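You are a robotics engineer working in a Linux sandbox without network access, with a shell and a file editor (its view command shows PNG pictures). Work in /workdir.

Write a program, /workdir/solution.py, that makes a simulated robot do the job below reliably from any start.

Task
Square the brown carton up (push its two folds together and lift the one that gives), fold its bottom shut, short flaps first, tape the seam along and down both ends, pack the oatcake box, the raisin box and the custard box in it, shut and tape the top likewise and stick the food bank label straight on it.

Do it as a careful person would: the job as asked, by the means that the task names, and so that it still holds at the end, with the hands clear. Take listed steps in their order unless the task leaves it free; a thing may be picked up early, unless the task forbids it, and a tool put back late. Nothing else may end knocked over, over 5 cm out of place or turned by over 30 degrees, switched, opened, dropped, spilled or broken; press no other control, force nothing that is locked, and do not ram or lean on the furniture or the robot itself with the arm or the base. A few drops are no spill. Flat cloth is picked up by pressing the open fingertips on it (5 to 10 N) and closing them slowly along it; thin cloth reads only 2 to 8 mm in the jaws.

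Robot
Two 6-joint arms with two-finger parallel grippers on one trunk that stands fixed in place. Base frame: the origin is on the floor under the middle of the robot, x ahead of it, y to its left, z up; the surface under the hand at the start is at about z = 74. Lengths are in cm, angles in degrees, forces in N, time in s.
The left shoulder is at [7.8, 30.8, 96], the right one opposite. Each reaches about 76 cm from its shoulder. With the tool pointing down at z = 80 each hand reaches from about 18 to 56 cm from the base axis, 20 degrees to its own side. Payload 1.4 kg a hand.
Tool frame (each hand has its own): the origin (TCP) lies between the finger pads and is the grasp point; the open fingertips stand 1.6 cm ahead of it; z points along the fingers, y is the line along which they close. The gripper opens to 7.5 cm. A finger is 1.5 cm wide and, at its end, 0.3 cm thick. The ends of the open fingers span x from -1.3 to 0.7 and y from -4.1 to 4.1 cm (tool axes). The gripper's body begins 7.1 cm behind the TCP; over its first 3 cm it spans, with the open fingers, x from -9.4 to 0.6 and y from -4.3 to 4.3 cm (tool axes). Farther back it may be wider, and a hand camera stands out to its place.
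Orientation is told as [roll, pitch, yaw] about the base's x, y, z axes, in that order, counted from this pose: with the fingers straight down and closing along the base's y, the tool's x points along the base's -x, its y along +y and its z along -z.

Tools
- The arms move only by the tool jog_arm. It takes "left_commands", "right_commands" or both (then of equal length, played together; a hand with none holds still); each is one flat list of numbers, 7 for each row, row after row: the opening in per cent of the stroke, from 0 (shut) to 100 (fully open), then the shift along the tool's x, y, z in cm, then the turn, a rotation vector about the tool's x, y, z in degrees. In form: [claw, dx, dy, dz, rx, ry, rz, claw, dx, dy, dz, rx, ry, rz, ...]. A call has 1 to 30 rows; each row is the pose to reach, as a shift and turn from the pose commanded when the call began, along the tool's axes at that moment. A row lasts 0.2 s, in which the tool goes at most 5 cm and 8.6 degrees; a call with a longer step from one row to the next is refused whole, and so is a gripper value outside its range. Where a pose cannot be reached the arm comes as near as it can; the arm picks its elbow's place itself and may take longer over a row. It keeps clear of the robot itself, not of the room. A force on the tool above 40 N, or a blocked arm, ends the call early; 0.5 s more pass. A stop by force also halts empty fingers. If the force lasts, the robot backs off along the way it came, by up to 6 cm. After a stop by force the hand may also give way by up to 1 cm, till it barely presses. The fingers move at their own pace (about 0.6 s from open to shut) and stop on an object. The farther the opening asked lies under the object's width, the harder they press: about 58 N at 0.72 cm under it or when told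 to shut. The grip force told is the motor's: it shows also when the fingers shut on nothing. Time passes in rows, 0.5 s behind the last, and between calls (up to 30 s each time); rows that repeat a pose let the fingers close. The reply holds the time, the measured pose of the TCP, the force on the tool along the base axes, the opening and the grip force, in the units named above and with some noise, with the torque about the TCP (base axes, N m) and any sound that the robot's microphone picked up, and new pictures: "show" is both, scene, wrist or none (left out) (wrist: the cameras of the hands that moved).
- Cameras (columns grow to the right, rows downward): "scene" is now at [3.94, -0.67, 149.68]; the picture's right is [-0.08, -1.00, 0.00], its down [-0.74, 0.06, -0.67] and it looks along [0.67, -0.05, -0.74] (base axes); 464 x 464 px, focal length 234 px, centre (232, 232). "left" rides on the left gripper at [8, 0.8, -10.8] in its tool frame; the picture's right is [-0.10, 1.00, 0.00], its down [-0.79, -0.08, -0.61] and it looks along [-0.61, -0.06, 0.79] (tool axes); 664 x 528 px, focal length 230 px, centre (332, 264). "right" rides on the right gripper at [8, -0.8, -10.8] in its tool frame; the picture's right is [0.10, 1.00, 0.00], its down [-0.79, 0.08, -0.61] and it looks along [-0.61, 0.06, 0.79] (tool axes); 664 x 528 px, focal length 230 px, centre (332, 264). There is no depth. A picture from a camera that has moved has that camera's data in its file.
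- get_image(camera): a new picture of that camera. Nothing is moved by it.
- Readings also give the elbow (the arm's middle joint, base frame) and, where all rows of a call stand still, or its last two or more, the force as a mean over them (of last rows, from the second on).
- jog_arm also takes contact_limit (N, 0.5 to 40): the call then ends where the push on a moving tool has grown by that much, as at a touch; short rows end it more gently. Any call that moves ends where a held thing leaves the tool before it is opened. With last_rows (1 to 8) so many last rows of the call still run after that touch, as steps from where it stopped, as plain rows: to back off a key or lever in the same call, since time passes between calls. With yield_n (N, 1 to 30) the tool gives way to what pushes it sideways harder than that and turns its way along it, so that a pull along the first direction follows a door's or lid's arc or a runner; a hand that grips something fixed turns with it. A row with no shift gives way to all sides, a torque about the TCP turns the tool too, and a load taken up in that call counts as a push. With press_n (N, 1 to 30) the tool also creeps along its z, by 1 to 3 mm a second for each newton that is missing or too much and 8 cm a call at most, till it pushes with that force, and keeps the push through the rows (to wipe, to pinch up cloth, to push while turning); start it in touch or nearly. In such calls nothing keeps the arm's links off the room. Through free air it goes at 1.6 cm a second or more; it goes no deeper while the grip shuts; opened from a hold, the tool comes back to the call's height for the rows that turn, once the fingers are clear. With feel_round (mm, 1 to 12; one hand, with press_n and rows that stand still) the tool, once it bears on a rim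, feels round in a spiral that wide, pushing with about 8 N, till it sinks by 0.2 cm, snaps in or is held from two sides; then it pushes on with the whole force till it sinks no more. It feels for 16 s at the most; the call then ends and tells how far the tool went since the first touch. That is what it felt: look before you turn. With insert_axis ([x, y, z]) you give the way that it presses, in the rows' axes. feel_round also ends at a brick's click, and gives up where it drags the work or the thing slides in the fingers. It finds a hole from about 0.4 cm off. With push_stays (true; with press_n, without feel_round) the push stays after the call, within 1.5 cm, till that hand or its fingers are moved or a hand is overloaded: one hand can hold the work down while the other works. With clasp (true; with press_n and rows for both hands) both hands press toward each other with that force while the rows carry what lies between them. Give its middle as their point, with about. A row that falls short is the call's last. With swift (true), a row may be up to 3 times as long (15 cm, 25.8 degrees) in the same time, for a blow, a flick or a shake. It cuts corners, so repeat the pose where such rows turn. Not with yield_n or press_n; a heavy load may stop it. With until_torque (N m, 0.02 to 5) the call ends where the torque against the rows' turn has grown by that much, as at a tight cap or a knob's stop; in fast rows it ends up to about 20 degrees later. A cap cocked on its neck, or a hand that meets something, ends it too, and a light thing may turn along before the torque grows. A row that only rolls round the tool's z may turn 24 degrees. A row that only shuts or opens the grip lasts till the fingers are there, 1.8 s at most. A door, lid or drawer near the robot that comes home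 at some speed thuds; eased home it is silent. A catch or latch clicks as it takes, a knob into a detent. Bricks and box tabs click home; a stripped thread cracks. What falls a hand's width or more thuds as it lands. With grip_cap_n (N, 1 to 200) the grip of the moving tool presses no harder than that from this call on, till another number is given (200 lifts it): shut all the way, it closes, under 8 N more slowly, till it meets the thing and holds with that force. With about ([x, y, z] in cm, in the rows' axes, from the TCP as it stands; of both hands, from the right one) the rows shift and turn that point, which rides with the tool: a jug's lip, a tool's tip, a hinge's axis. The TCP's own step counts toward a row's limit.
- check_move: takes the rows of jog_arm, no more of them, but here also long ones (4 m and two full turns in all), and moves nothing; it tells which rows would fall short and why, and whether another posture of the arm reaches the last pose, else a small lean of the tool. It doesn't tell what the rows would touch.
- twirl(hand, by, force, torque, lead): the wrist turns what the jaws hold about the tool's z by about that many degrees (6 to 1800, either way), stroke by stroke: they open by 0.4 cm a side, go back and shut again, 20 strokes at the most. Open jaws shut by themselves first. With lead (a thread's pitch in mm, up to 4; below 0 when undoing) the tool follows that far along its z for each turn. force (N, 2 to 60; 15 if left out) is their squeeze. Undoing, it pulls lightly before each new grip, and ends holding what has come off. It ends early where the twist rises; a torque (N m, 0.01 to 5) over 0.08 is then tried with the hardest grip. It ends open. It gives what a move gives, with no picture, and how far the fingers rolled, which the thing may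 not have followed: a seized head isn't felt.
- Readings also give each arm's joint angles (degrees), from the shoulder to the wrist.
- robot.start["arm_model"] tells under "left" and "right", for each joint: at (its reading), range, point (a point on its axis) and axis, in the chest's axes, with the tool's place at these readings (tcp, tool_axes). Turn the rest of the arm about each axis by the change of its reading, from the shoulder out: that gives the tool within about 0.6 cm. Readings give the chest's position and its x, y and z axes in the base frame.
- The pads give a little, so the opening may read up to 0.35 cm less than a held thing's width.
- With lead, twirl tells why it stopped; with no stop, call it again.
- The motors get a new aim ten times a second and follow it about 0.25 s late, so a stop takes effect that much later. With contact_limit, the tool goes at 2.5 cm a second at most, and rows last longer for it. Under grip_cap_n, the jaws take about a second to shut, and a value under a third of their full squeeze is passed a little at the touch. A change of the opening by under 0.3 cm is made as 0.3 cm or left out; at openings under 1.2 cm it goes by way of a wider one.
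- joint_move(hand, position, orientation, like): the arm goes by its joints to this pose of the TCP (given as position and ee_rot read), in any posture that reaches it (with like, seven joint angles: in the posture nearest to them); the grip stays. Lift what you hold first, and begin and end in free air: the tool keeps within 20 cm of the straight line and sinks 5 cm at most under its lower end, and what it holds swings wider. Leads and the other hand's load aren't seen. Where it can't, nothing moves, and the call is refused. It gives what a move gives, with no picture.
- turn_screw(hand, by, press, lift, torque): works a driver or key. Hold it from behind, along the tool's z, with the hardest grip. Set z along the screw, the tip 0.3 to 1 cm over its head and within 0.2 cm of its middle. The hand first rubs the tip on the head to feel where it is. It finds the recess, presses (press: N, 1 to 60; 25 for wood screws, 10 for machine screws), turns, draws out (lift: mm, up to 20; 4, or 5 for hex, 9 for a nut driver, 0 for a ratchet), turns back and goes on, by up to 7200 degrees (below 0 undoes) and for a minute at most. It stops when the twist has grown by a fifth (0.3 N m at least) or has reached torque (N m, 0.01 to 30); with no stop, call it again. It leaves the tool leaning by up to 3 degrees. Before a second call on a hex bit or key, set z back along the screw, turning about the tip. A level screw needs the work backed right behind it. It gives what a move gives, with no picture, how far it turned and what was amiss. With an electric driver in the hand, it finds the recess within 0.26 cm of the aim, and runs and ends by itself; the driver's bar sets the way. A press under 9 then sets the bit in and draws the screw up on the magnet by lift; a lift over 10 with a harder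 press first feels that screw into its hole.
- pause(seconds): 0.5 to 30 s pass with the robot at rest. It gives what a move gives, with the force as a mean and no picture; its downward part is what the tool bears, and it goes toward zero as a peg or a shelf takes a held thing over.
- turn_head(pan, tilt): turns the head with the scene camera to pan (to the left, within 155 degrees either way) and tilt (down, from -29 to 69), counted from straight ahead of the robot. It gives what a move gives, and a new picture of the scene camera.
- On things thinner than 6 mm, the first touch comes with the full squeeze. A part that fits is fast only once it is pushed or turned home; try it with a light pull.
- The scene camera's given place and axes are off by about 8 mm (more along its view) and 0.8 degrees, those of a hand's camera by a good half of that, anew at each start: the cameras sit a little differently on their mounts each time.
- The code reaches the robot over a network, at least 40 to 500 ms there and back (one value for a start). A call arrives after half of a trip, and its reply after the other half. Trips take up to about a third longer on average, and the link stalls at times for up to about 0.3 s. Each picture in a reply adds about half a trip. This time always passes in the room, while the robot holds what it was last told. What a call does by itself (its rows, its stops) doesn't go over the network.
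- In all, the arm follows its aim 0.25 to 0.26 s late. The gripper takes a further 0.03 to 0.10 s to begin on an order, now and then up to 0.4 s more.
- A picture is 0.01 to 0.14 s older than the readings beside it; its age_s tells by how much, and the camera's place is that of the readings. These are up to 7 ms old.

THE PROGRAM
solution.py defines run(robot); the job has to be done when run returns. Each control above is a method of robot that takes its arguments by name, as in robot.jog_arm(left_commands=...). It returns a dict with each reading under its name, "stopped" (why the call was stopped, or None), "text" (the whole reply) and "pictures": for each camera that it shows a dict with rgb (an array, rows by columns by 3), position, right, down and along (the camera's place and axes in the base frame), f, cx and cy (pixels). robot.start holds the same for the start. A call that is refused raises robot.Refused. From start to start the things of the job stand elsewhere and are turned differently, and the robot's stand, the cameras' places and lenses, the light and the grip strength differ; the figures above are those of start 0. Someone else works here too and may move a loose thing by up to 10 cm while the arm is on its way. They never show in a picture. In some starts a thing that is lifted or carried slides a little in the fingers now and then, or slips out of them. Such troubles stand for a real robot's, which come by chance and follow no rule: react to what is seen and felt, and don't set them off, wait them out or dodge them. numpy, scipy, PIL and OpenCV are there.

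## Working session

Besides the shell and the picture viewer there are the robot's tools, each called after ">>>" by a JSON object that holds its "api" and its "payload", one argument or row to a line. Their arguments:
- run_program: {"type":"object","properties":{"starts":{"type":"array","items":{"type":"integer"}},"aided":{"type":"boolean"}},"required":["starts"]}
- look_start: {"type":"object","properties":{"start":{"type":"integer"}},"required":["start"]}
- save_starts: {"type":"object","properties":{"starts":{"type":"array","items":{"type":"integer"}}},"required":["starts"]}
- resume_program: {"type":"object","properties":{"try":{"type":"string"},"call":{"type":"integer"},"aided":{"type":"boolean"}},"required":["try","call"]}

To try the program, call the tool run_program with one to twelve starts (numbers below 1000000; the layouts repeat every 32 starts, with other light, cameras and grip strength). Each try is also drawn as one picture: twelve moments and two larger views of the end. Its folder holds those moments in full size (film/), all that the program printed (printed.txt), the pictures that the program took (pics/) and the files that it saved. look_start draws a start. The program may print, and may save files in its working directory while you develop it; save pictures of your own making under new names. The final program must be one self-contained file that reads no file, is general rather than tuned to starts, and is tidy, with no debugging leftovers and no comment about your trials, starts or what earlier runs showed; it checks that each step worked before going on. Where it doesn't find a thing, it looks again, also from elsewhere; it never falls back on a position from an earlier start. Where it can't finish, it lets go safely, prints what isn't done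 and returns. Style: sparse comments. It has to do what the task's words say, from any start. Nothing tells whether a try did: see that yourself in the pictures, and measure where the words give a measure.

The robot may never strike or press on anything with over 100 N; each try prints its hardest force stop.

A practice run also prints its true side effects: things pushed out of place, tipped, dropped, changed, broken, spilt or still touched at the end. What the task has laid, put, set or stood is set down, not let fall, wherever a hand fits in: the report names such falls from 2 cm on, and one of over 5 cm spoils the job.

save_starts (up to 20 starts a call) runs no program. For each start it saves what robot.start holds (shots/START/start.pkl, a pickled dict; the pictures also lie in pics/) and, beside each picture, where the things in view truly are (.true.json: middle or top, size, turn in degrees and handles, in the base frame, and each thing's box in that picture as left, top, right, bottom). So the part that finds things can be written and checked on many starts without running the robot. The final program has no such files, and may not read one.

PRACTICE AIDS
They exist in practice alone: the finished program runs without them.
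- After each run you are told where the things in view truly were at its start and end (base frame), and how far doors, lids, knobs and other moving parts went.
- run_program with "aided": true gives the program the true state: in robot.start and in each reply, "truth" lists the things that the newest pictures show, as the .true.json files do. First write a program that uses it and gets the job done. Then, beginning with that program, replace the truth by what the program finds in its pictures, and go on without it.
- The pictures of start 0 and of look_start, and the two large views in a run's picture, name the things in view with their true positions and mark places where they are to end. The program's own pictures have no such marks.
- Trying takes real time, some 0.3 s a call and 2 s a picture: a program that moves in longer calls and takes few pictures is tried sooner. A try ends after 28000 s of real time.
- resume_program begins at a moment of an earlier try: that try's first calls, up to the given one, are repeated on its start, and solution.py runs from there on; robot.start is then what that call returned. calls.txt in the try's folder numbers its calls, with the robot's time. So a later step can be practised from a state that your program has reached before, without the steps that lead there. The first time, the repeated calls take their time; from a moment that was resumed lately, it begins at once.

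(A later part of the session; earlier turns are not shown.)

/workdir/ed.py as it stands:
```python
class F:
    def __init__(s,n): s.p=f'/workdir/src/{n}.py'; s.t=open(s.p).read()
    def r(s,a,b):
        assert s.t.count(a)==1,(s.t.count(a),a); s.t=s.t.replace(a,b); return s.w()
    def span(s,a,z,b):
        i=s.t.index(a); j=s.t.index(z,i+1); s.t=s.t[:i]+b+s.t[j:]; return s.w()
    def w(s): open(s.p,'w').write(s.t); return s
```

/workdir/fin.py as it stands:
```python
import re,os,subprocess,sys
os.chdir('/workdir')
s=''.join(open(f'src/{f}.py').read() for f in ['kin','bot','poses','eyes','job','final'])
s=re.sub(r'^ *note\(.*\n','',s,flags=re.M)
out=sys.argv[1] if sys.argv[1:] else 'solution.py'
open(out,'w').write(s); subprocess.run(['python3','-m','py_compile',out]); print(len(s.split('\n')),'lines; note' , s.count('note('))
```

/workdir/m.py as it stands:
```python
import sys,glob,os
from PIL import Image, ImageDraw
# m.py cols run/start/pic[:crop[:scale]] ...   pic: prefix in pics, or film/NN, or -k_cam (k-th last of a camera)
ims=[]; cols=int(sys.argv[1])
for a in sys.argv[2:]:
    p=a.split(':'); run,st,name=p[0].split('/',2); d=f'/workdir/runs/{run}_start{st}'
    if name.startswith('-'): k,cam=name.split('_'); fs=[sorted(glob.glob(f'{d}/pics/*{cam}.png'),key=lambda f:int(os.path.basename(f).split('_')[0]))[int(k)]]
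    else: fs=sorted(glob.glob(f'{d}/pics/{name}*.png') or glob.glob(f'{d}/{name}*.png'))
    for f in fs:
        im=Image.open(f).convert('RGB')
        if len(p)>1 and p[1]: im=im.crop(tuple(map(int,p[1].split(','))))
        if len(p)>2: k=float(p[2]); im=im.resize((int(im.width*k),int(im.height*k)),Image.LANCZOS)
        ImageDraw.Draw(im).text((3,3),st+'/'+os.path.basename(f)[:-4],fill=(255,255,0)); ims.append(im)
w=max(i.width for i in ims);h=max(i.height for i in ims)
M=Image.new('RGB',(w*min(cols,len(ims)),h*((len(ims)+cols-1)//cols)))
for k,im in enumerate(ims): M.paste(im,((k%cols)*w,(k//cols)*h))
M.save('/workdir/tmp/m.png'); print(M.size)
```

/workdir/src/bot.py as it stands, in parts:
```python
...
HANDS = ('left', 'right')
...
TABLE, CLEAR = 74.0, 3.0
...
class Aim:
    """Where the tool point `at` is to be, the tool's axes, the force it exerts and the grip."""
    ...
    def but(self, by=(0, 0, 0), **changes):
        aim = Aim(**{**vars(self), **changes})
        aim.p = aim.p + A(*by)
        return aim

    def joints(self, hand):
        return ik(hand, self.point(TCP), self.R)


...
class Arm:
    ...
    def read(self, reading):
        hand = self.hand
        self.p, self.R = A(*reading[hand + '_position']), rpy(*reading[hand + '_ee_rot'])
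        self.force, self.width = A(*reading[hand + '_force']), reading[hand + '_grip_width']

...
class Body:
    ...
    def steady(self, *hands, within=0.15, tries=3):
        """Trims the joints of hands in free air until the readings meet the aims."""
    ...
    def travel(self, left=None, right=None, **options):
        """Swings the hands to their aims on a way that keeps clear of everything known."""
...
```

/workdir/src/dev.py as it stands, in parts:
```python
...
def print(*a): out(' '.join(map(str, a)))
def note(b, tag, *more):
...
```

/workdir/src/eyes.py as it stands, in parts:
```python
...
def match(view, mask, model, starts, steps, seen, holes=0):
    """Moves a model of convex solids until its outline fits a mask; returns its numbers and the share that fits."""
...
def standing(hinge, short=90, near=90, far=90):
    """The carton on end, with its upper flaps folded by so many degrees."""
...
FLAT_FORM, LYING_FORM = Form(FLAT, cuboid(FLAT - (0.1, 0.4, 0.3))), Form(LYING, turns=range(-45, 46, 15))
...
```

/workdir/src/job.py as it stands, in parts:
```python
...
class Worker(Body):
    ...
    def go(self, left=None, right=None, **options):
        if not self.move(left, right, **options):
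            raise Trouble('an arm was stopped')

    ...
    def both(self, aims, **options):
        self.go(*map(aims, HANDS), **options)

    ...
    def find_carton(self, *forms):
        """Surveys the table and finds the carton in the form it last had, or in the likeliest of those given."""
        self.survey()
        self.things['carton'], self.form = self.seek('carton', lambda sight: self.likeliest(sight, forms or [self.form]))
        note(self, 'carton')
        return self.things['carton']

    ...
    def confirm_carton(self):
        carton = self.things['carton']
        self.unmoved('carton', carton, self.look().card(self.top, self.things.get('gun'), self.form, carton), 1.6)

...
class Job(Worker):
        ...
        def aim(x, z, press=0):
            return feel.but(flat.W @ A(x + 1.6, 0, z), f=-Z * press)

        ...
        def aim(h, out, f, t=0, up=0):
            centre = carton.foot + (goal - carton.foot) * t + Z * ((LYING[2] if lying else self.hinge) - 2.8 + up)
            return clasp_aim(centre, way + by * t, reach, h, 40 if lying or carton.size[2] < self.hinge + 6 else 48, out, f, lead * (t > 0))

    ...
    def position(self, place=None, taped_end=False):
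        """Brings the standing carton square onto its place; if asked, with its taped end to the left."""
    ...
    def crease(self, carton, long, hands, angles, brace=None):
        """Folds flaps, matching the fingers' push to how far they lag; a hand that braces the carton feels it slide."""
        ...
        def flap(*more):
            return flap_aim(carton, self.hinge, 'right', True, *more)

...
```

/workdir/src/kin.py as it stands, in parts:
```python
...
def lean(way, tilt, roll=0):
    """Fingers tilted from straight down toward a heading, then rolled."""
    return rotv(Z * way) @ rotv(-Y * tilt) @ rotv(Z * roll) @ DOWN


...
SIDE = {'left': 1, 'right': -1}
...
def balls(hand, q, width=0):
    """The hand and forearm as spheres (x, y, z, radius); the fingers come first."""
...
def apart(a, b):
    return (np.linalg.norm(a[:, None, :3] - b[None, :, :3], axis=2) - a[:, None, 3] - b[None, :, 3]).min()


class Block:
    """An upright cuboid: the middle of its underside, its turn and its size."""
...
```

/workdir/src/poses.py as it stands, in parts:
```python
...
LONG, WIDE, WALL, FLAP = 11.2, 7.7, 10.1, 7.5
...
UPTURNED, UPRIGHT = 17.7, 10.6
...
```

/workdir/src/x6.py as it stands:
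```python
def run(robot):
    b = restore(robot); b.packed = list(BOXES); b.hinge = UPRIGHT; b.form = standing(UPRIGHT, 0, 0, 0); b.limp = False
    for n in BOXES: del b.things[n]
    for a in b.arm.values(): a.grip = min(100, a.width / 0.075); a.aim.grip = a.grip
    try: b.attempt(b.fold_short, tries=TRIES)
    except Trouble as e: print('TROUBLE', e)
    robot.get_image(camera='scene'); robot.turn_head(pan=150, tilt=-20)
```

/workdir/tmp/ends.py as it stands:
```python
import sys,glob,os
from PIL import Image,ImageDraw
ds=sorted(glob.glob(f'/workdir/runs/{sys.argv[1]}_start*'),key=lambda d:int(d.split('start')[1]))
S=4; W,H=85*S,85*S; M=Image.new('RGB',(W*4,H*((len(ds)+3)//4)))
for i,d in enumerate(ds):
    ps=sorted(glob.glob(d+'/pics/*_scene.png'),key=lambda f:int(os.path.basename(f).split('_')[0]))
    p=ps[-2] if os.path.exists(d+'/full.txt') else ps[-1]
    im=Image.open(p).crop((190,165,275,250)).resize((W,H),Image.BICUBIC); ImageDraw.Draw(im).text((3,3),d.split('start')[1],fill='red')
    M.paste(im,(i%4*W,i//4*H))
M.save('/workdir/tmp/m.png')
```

```bash
cd /workdir && python3 - <<'E'
import glob,re
for f in sorted(glob.glob('runs/1[3-6]*_start*/full.txt')):
    L=open(f).read().split('\n')
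    if not any(l.startswith('== pack3') for l in L) or not any(l.startswith('== upend') for l in L): continue
    out=[];prev=None
    for l in L:
        if l.startswith('== pack3'): break
        m=re.match(r'\[(\w+) t(\d+)\]',l)
        if not m: continue
        v=tuple(re.findall(r'\b([fb]tf=-?\d+)',l))
        if v and v!=prev and any(int(x[4:])>=4 for x in v): out.append(f"{m[1]}:{','.join(v)}")
        prev=v
    k=[i for i,l in enumerate(L) if l.startswith('== pack3')][0]
    nxt=[l for l in L[k:] if l.startswith('[unmoved')][:1]
    last=re.findall(r'\b([fb]tf=-?\d+)',nxt[0]) if nxt else None
    if out or last: print(f[5:-9],' '.join(out[:6]),'| last',last)
E
python3 m.py 3 171/3101/-1_scene:180,150,290,240:4 171/3101/-2_scene:180,150,290,240:4 171/3101/-3_scene:180,150,290,240:4
```

```text
142_start12 pinched:ftf=5 crease:btf=4 crease:btf=5 crease:ftf=4 crease:ftf=5 roll:btf=4,ftf=-2 | last []
142_start16 pinched:ftf=5 crease:btf=5 crease:btf=4 crease:btf=4 crease:btf=5 crease:btf=6 | last []
142_start19 pinched:ftf=4 crease:btf=5 crease:btf=-3,ftf=8 crease:btf=-4,ftf=8 | last []
142_start24 pinched:ftf=5 crease:btf=4 crease:ftf=4 crease:ftf=5 roll:ftf=4 roll:btf=-2,ftf=4 | last []
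142_start27 pinched:ftf=5 crease:btf=4 crease:btf=6 crease:btf=5 crease:btf=4 crease:ftf=4 | last []
142_start28 stood:ftf=4 crease:btf=5 crease:btf=4 crease:ftf=4 crease:ftf=5 stood:btf=7 | last []
142_start3 pinched:ftf=4 crease:ftf=4 crease:btf=4 crease:btf=6 crease:btf=9 crease:btf=10 | last []
142_start5 crease:btf=5 crease:btf=6 crease:btf=5 crease:btf=4,ftf=2 crease:btf=2,ftf=4 stood:btf=7 | last []
142_start6 pinched:ftf=4 crs:btf=4 crs:btf=5,ftf=-2 crs:btf=4 crease:btf=4 crease:btf=4 | last []
144_start18 crease:ftf=4 stood:btf=4 | last []
144_start23 pinched:ftf=5 crs:btf=4 crs:btf=4,ftf=-2 crs:btf=4 crease:btf=4 crease:btf=4 | last []
144_start24 pinched:ftf=5 crease:btf=4 crease:btf=5 crease:btf=4 crease:btf=5 crease:btf=4 | last []
144_start31 pinched:ftf=5 crs:btf=4,ftf=-2 crease:btf=4,ftf=-2 crease:btf=-6,ftf=8 crease:btf=-3,ftf=4 crease:btf=-2,ftf=4 | last []
144_start33 crease:btf=6 crease:btf=8 crease:btf=7 crease:btf=5,ftf=2 crease:ftf=8 crease:btf=-3,ftf=10 | last []
144_start39 pinched:ftf=5 crease:btf=4 crease:btf=4,ftf=-2 crease:btf=4 crease:btf=-6,ftf=8 crease:btf=-8,ftf=11 | last []
144_start47 crease:btf=5 crease:btf=6 crease:btf=7 crease:btf=6 crease:btf=5,ftf=2 crease:btf=2,ftf=4 | last []
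144_start5 crease:btf=6 crease:btf=7 crease:btf=6 crease:btf=3,ftf=4 crease:btf=2,ftf=6 crease:ftf=7 | last []
144_start54 pinched:ftf=4 crease:btf=4 crease:btf=7 crease:btf=9 crease:btf=10 crease:btf=4 | last []
144_start61 pinched:ftf=5 crease:btf=5 crease:btf=5 crease:btf=6 crease:btf=5 crease:btf=4 | last []
147_start64 pinched:ftf=5 crease:btf=4 crease:btf=5 crease:btf=6 crease:btf=7,ftf=-2 crease:btf=8,ftf=-2 | last []
147_start66 crs:ftf=4 felt:btf=5 crease:btf=6 crease:btf=7 crease:btf=8 crease:btf=2,ftf=5 | last []
147_start68 felt:btf=8 crease:btf=10 crease:btf=12 crease:btf=11 crease:btf=10 crease:btf=9,ftf=2 | last []
147_start72 pinched:ftf=4 felt:btf=5 crease:btf=7 crease:btf=8 crease:btf=7 crease:btf=4,ftf=4 | last []
147_start73 pinched:ftf=6 felt:btf=8 crease:btf=10 crease:btf=11 crease:btf=12 crease:btf=11 | last []
147_start74 pinched:ftf=4 felt:btf=6 crease:btf=10 crease:btf=9 crease:btf=3,ftf=8 crease:btf=2,ftf=8 | last []
147_start77 pinched:ftf=4 felt:btf=6 crease:btf=10 crease:btf=7,ftf=4 crease:btf=4,ftf=7 | last []
147_start78 pinched:ftf=4 crease:btf=4 | last []
147_start84 pinched:ftf=4 felt:btf=4 crease:btf=6 crease:btf=7 crease:btf=8 crease:ftf=8 | last []
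147_start90 felt:btf=6 crease:btf=7 crease:btf=8 crease:btf=9 crease:btf=10 crease:btf=9 | last []
147_start94 crease:btf=4 crease:btf=6 crease:btf=5 crease:btf=4,ftf=2 crease:ftf=5 crease:ftf=6 | last []
154_start113 pinched:ftf=4 crease:btf=5 felt:btf=5 crease:btf=6 crease:btf=7 crease:btf=8 | last []
154_start65 felt:btf=5 crease:btf=6 crease:btf=7 crease:btf=10 crease:btf=8,ftf=2 crease:btf=7,ftf=3 | last []
154_start67 pinched:ftf=4 crease:btf=4 crease:ftf=5 crease:btf=-3,ftf=7 stood:btf=5 carried:btf=4 | last []
154_start70 pinched:ftf=5 crs:btf=4 crs:btf=4 crease:btf=4 felt:btf=6 crease:btf=7 | last []
154_start71 pinched:ftf=5 crease:btf=4 felt:btf=5 crease:btf=7 crease:btf=8 crease:btf=7 | last []
154_start75 pinched:ftf=4 felt:btf=4 crease:btf=5 crease:btf=6 crease:btf=7 crease:btf=6 | last []
154_start76 pinched:ftf=5 crease:btf=4 crease:btf=5,ftf=-2 | last []
154_start79 crease:btf=5 crease:btf=7 crease:btf=6 crease:btf=5,ftf=2 crease:btf=2,ftf=5 crease:ftf=7 | last []
154_start80 pinched:ftf=5 crs:btf=4 felt:btf=4 crease:btf=5 | last []
154_start83 pinched:ftf=4 felt:btf=5 crease:btf=6 crease:btf=7 crease:btf=3,ftf=4 crease:ftf=7 | last []
154_start85 pinched:ftf=5 crease:btf=4 crease:btf=6 crease:btf=5 felt:btf=5 crease:btf=6 | last []
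154_start90 felt:btf=6 crease:btf=8 crease:btf=9 crease:btf=10 crease:btf=11 crease:btf=10 | last []
167_start1046 pinched:ftf=4 crease:btf=4 crease:ftf=5 | last []
167_start2050 crease:btf=4 felt:btf=4 crease:btf=6 crease:btf=8 crease:btf=7 crease:ftf=7 | last []
167_start2051 pinched:ftf=4 crease:ftf=4 felt:btf=4 crease:btf=8 crease:btf=9 crease:btf=8,ftf=2 | last []
167_start2052 crease:btf=4 felt:btf=7 crease:btf=8 crease:btf=10 crease:btf=9 crease:btf=3,ftf=7 | last []
167_start2055 pinched:ftf=5 crease:btf=4 felt:btf=5 crease:btf=6 crease:btf=7 crease:btf=6 | last []
167_start2057 pinched:ftf=6 crease:btf=4 crease:btf=5 crease:btf=4 crease:btf=-3,ftf=7 crease:btf=-4,ftf=8 | last []
167_start2059 pinched:ftf=4 crease:btf=4 crease:btf=5 crease:btf=8 crease:btf=9 crease:btf=8 | last []
167_start2061 pinched:ftf=4 felt:btf=4 crease:btf=5 crease:btf=7 crease:btf=9 crease:btf=7 | last []
167_start2063 felt:btf=4 crease:btf=5 crease:btf=6 crease:btf=8 crease:btf=9 crease:btf=8 | last []
167_start2066 felt:btf=5 crease:btf=8 crease:btf=9 crease:btf=8 crease:btf=3,ftf=6 stood:btf=4 | last []
167_start2070 pinched:ftf=4 felt:btf=5 crease:btf=6 crease:btf=7 crease:btf=8 crease:btf=7 | last []
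167_start2077 pinched:ftf=6 crease:btf=8 crease:btf=6 crease:btf=5 crease:btf=4 crease:btf=5 | last []
(1320, 360)
```

View /workdir/tmp/m.png

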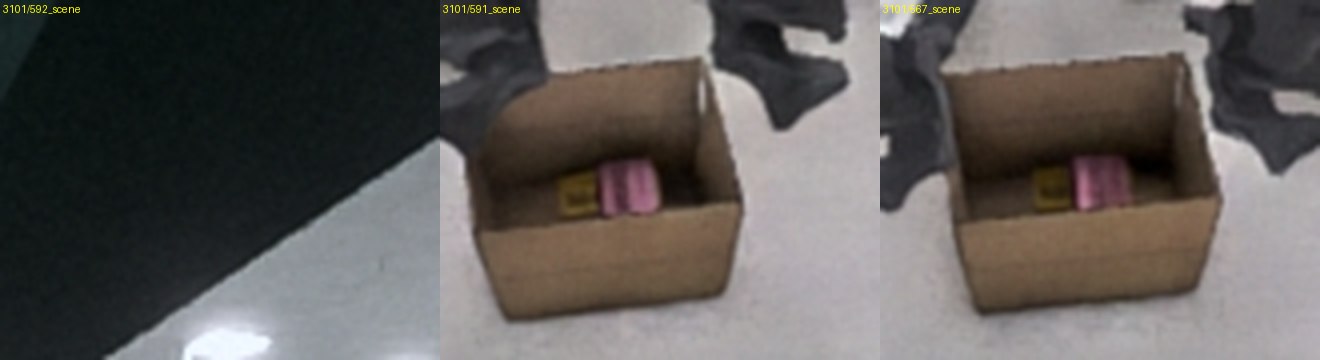

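```bash
cd /workdir && python3 - <<'E'
from ed import F
F('poses').r("""def hold_aim(carton""","""def spread_aim(carton, hinge, hand, out, up=0, push=0):
    \"\"\"Shut fingers inside a standing long flap.\"\"\"
    s = SIDE[hand]
    return Aim(carton.at(-s * (WIDE + out), s, hinge + 5.3 + up), carton.W @ lean(-90 * s, 32), f=carton.W @ X * -s * push, grip=0)


def hold_aim(carton""")
F('job').r("""    def fold_short(self):
""","""    def spread_long(self):
        \"\"\"Bends both long flaps a little outward: one that leans in bars the short flaps' way.\"\"\"
        carton = self.position()
        self.travel(*(spread_aim(carton, self.hinge, h, -2.8, 5) for h in HANDS))
        self.confirm_carton()
        self.steady(*HANDS)
        for way in (((-2.8,), (-0.5,), (1.4, 0, 6)), ((-0.5,), (-2.8,), (-2.8, 5))):
            self.both(lambda h: [spread_aim(carton, self.hinge, h, *at) for at in way], step=0.8, hold=2)
            note(self, 'spread', 'brown carton')

    def fold_short(self):
""")
F('job').r("""        carton, before, open_form = self.find_carton(), self.form, standing(self.hinge, 0, 0, 0)
""","""        if self.jammed:
            self.jammed = False
            self.spread_long()
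        carton, before, open_form = self.find_carton(), self.form, standing(self.hinge, 0, 0, 0)
""")
F('job').r("""        self.crease(carton, False, HANDS, (14, 24, 34, 46, 60, 75, 92))
""","""        self.jammed = True
        self.crease(carton, False, HANDS, (14, 24, 34, 46, 60, 75, 92))
        self.jammed = False
""")
F('job').r("""        self.form, self.hinge, self.limp, self.fallen = FLAT_FORM, None, True, False
""","""        self.form, self.hinge, self.limp, self.fallen, self.jammed = FLAT_FORM, None, True, False, False
""")
F('dev').r("vars(b).setdefault('holder', None);","vars(b).setdefault('holder', None); vars(b).setdefault('jammed', False);")
E
python3 fin.py tmp/fin_t.py; cd tmp; python3 - <<'E'
from fin_t import *
np.set_printoptions(precision=1,suppress=True)
for hinge in (UPRIGHT,UPTURNED):
  for x in (33,36,39,42):
    c=Block((x,-1,TABLE),0,(15.4,22.4,hinge+7.5)); o=[]
    for at in ((-2.8,5),(-2.8,0),(1.4,0)):
        q={h:spread_aim(c,hinge,h,*at).joints(h) for h in HANDS}
        o.append((round(q['left'][1]),round(q['right'][1]),round(apart(*(balls(h,q[h][0],0) for h in HANDS)),1)))
    print(hinge,x,o)
E
cd ..; sed -i 's/b.limp = False/b.limp = False; b.jammed = True/' src/x6.py; python3 mk.py 170_start3101@begin tries=2 loud=spread,carton,short x6
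```

```text
2150 lines; note 0
10.6 33 [(43, 29, np.float64(1.3)), (54, 37, np.float64(1.3)), (54, 27, np.float64(9.0))]
10.6 36 [(40, 22, np.float64(1.3)), (49, 30, np.float64(1.3)), (55, 19, np.float64(8.7))]
10.6 39 [(34, 15, np.float64(1.3)), (42, 22, np.float64(1.3)), (51, 12, np.float64(8.4))]
10.6 42 [(28, 8, np.float64(1.3)), (36, 15, np.float64(1.3)), (45, 4, np.float64(8.2))]
17.7 33 [(27, 16, np.float64(1.3)), (38, 25, np.float64(1.3)), (41, 16, np.float64(8.6))]
17.7 36 [(25, 10, np.float64(1.3)), (36, 19, np.float64(1.3)), (39, 9, np.float64(8.3))]
17.7 39 [(20, 3, np.float64(1.3)), (30, 12, np.float64(1.3)), (37, 2, np.float64(8.1))]
17.7 42 [(15, -14, np.float64(0.7)), (24, 5, np.float64(1.3)), (33, -14, np.float64(7.7))]
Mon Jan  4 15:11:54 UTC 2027
resume 170_start3101 call ['2', '4.9', 's', 'turn_head'] 4.9
undefined: set()
```

```bash
cd /workdir && python3 - <<'E'
from ed import F
F('poses').r("carton.at(-s * (WIDE + out), s, hinge + 5.3 + up), carton.W @ lean(-90 * s, 32)","carton.at(-s * (WIDE + out), 1.5 * s, hinge + 5.3 + up), carton.W @ lean(-90 if s > 0 else 72, 38)")
E
python3 fin.py tmp/fin_t.py; cd tmp; python3 - <<'E'
from fin_t import *
np.set_printoptions(precision=1,suppress=True)
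for hinge in (UPRIGHT,UPTURNED):
  for x in (33,36,39,42):
    c=Block((x,-1,TABLE),0,(15.4,22.4,hinge+7.5)); o=[]
    for at in ((-2.8,5),(-2.8,0),(1.4,0)):
        q={h:spread_aim(c,hinge,h,*at).joints(h) for h in HANDS}
        o.append((round(q['left'][1]),round(q['right'][1]),float(round(apart(*(balls(h,q[h][0],0) for h in HANDS)),1))))
    print(hinge,x,o)
E
cd ..;  python3 mk.py 170_start3101@begin tries=2 loud=spread,carton,short x6
```

```text
2150 lines; note 0
10.6 33 [(50, 42, 1.4), (55, 50, 1.4), (47, 41, 9.6)]
10.6 36 [(46, 36, 1.4), (55, 43, 1.4), (52, 33, 9.6)]
10.6 39 [(40, 29, 1.4), (48, 36, 1.4), (58, 26, 9.6)]
10.6 42 [(34, 22, 1.4), (42, 29, 1.4), (51, 18, 9.4)]
17.7 33 [(33, 28, 1.4), (45, 38, 1.4), (47, 29, 9.6)]
17.7 36 [(31, 22, 1.4), (42, 32, 1.4), (46, 23, 9.6)]
17.7 39 [(26, 16, 1.4), (36, 25, 1.4), (44, 16, 9.6)]
17.7 42 [(21, 10, 1.4), (30, 19, 1.4), (39, 9, 9.4)]
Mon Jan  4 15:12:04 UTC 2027
resume 170_start3101 call ['2', '4.9', 's', 'turn_head'] 4.9
undefined: set()
```

>>> {"api": "resume_program", "payload": {
  "try": "169_start3101",
  "call": 480,
  "aided": true
}}

```text
start 3101: the program ran to its end; ended at 1054 s after 54 calls; force stops 0; side effects: none; picture: runs/172_start3101/film.png
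truly, at the start (base frame, cm): brown carton middle [44.9, -2.4, 74.2], turned -99.0 degrees; oatcake box middle [30.9, 18.7, 76.0], turned 97.0 degrees; brown carton inside top [40.5, -1.6, 81.8], turned -99.0 degrees; raisin box middle [41.6, 17.9, 75.8], turned -70.0 degrees; custard box middle [52.7, 25.6, 76.1], turned 123.0 degrees; food bank label middle [66.4, 20.7, 81.5], turned -111.0 degrees; brown carton back bottom flap middle [33.7, -15.7, 75.1], turned to 0.0 degrees (shut 90.0, open 0.0); brown carton front bottom flap middle [36.2, -0.9, 74.2], turned to 0.0 degrees (shut 90.0, open 0.0); brown carton left bottom flap middle [37.1, 2.5, 74.8], turned to 0.0 degrees (shut 90.0, open 0.0); brown carton back wall middle [42.5, -17.2, 75.1], turned to 178.0 degrees (shut 90.0, open 0.0); brown carton left wall middle [45.5, 1.1, 74.8], turned to 2.0 degrees (shut 90.0, open 0.0); brown carton left top flap middle [53.9, -0.3, 74.8], turned to 0.0 degrees (shut 90.0, open 0.0); brown carton back top flap middle [51.2, -18.6, 75.1], turned to 0.0 degrees (shut 90.0, open 0.0); brown carton front top flap middle [53.7, -3.8, 74.2], turned to 0.0 degrees (shut 90.0, open 0.0); label feeder middle [68.8, 19.7, 77.7], turned -111.0 degrees; red tape gun middle [45.9, -41.5, 76.9], turned 28.0 degrees
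truly, at the end (base frame, cm): brown carton middle [31.1, -1.3, 79.2], turned 88.0 degrees; oatcake box middle [34.3, -2.9, 76.7], turned -90.0 degrees; raisin box middle [41.9, -2.4, 76.5], turned -94.0 degrees; custard box middle [37.0, -3.5, 80.8], turned 177.0 degrees; food bank label middle [66.4, 20.7, 81.5], turned -111.0 degrees; red tape gun middle [47.4, -42.4, 76.9], turned 34.0 degrees; brown carton left top flap middle [38.4, -9.2, 86.0], turned to 56.8 degrees (shut 90.0, open 0.0); brown carton left wall middle [38.4, -12.4, 79.2], turned to 87.5 degrees (shut 90.0, open 0.0)
truly, parts that move: brown carton back bottom flap turns from 90 (shut) to 0 (open) degrees: 0 at the start, 0 to 90.3 on the way, 90.2 at the end; brown carton front bottom flap turns from 90 (shut) to 0 (open) degrees: 0 at the start, 0 to 90.3 on the way, 90.2 at the end; brown carton left bottom flap turns from 90 (shut) to 0 (open) degrees: 0 at the start, 0 to 90 on the way, 89.9 at the end; brown carton back wall turns from 90 (shut) to 0 (open) degrees: 178 at the start, 92.5 to 178 on the way, 92.5 at the end; brown carton left wall turns from 90 (shut) to 0 (open) degrees: 2 at the start, 2 to 87.5 on the way, 87.5 at the end; brown carton left top flap turns from 90 (shut) to 0 (open) degrees: 0 at the start, 0 to 96.2 on the way, 56.8 at the end; brown carton back top flap turns from 90 (shut) to 0 (open) degrees: 0 at the start, -13.7 to 0.8 on the way, -1.4 at the end; brown carton front top flap turns from 90 (shut) to 0 (open) degrees: 0 at the start, -13.6 to 3.9 on the way, -2.1 at the end
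[carton t956] [39.7 -1.4] 6.40 h18.1 a6 fit0.99 
[spread t970] bro[32.8, -2.8, 79.2] y100 t90 Le[0.8 -0.1 -0.4] Re[0.3 -0.4 0.2] btf=-14 ftf=-14 lw=87
[spread t974] bro[32.8, -2.8, 79.2] y100 t90 Le[0.5 0.7 -0.9] Re[0.6 -0.4 -0.4] ftf=-2 lw=87
[carton t979] [40.1 -1.4] 10.10 h18.1 a10 fit0.99 
[carton t979] [40. -1.4] 9.40 h18.1 a9 fit0.99 
[carton t1002] [38.5 -1.4] -1.90 h18.1 a-2 fit0.98 lw=87
[short t1043] Le[0.3 0.7 -0.8] Re[0.5 -0.5 -0.1] ftf=-2 ltf=57 lw=88 rtf=95
[carton t1049] [38.5 -1.2] -0.70 h18.1 a-1 fit0.99 ltf=57 lw=88
```

```bash
cd /workdir && awk '$2<260' runs/169_start3101/calls.txt | sed 's/ s / /; s/jog_arm/j/; s/get_image/IMG/' | tr '\n' ';'; ls runs/169_start3101/pics/*.png | awk -F/ '{print $4}' | awk -F_ '$1<140' | tr '\n' ' '; ls runs/169_start3101; python3 tmp/ends.py 169
```

```text
1 3.5 j;2 5.0 turn_head;3 5.5 IMG;4 6.0 IMG;5 6.8 IMG;6 11.1 j;7 12.2 j;8 12.6 IMG;9 13.8 j;10 14.9 j;11 15.9 j;12 16.9 j;13 18.4 j;14 21.8 j;15 23.2 j;16 26.2 j;17 28.1 j;18 29.8 j;19 31.1 j;20 33.5 j;21 34.0 IMG;22 39.4 j;23 40.4 j;24 40.8 IMG;25 42.1 j;26 43.2 j;27 44.3 j;28 45.3 j;29 46.7 j;30 50.0 j;31 51.4 j;32 54.1 j;33 56.7 j;34 58.3 j;35 59.5 j;36 64.4 j;37 64.7 IMG;38 70.2 j;39 71.3 j;40 71.6 IMG;41 72.8 j;42 73.8 j;43 74.9 j;44 75.9 j;45 77.3 j;46 81.1 j;47 82.5 j;48 85.4 j;49 87.4 j;50 89.1 j;51 90.3 j;52 93.1 j;53 93.4 IMG;54 94.1 IMG;55 94.8 IMG;56 102.1 j;57 102.4 IMG;58 104.0 j;59 105.6 j;60 109.1 j;61 111.1 j;62 114.8 j;63 115.2 IMG;64 121.4 j;65 121.7 IMG;66 124.2 j;67 126.7 j;68 129.1 j;69 134.6 j;70 134.9 IMG;71 141.1 j;72 141.4 IMG;73 144.0 j;74 145.8 j;75 148.9 j;76 150.7 j;77 152.3 j;78 152.7 IMG;79 155.7 j;80 160.3 j;81 160.6 IMG;82 166.0 j;83 174.8 pause;84 178.3 j;85 178.6 IMG;86 184.2 j;87 193.1 pause;88 196.9 j;89 197.2 IMG;90 198.7 j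;91 202.3 j;92 209.6 j;93 210.7 j;94 211.0 IMG;95 211.8 IMG;96 217.9 j;97 218.2 IMG;98 220.4 j;99 223.2 j;100 225.5 j;101 231.3 j;102 233.4 j;103 235.8 j;104 238.5 j;105 244.1 j;106 244.5 IMG;107 245.3 IMG;108 250.8 j;109 251.2 IMG;110 252.4 j;111 253.5 j;112 254.5 j;113 255.5 j;114 256.8 j;115 258.1 j;116 259.4 j;000_left.png 000_right.png 000_scene.png 002_scene.png 003_scene.png 004_scene.png 005_scene.png 009_left.png 025_scene.png 029_left.png 046_scene.png 050_left.png 067_scene.png 068_scene.png 069_scene.png 072_scene.png 079_scene.png 082_scene.png 088_scene.png 090_scene.png 097_scene.png 100_scene.png 105_scene.png 110_scene.png 116_scene.png 117_scene.png 119_scene.png 130_scene.png 131_scene.png 133_scene.png calls.txt
film
film.png
pics
printed.txt
solution.py
```

View /workdir/tmp/m.png

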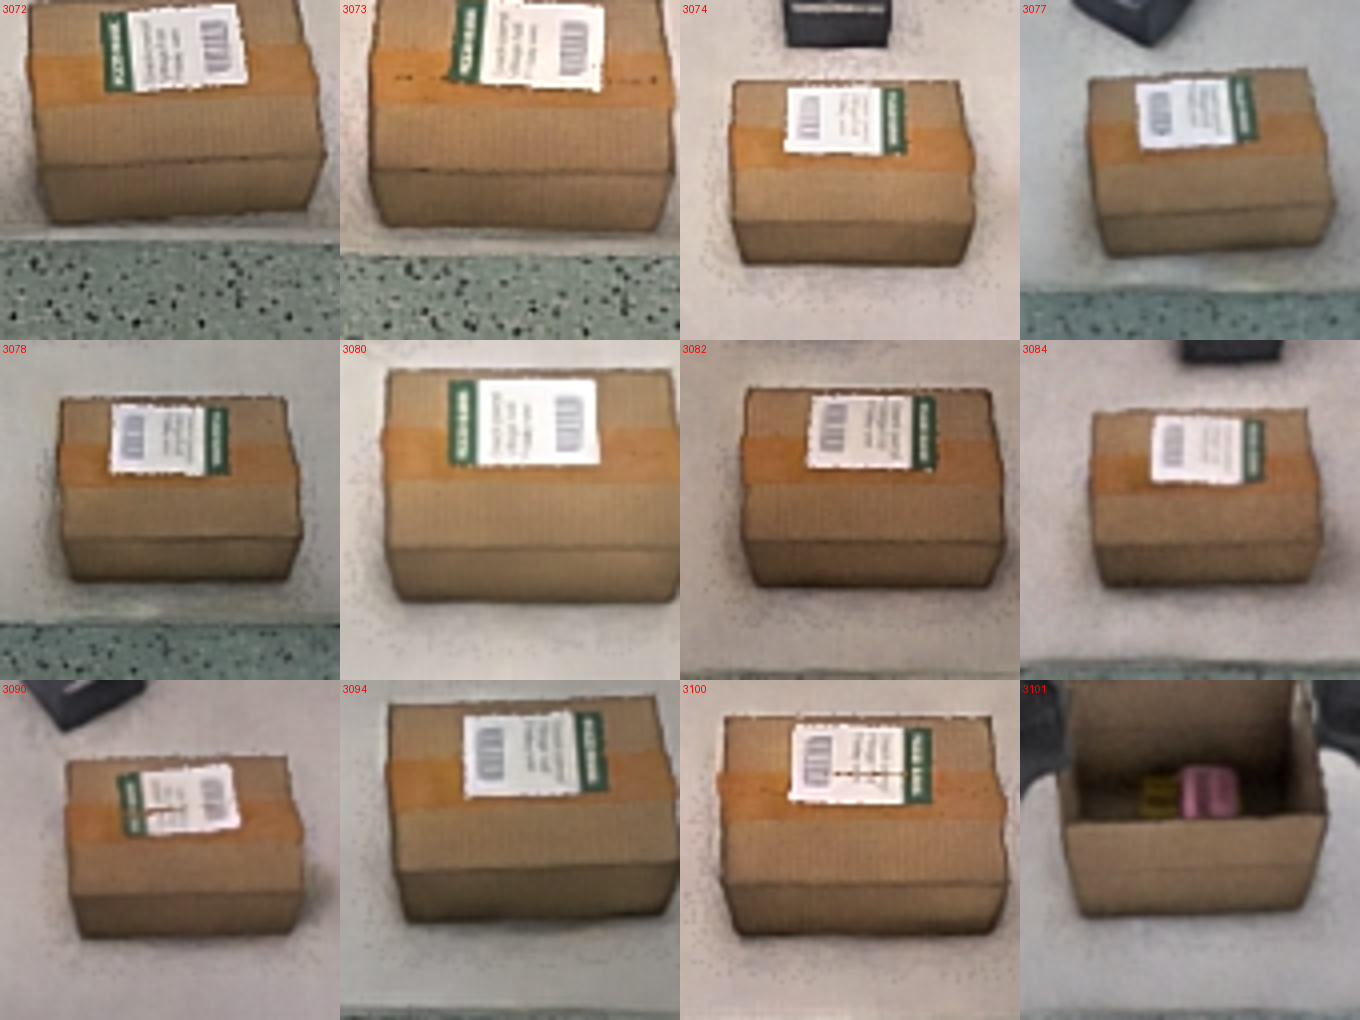

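```bash
cd /workdir && python3 - <<'E'
from ed import F
F('job').r("""        self.go(aim(-1.6, -0.8), over.but(-Z * 0.6), step=1.2)
""","""        self.go(aim(-1.6, 1.4), over.but(Z * 1.6), step=1.5)
        self.go(aim(-1.6, -0.8), over.but(-Z * 0.6), step=0.5)
""")
E
rm -rf src_bak173; cp -r src src_bak173; python3 fin.py
```

```text
2151 lines; note 0
```

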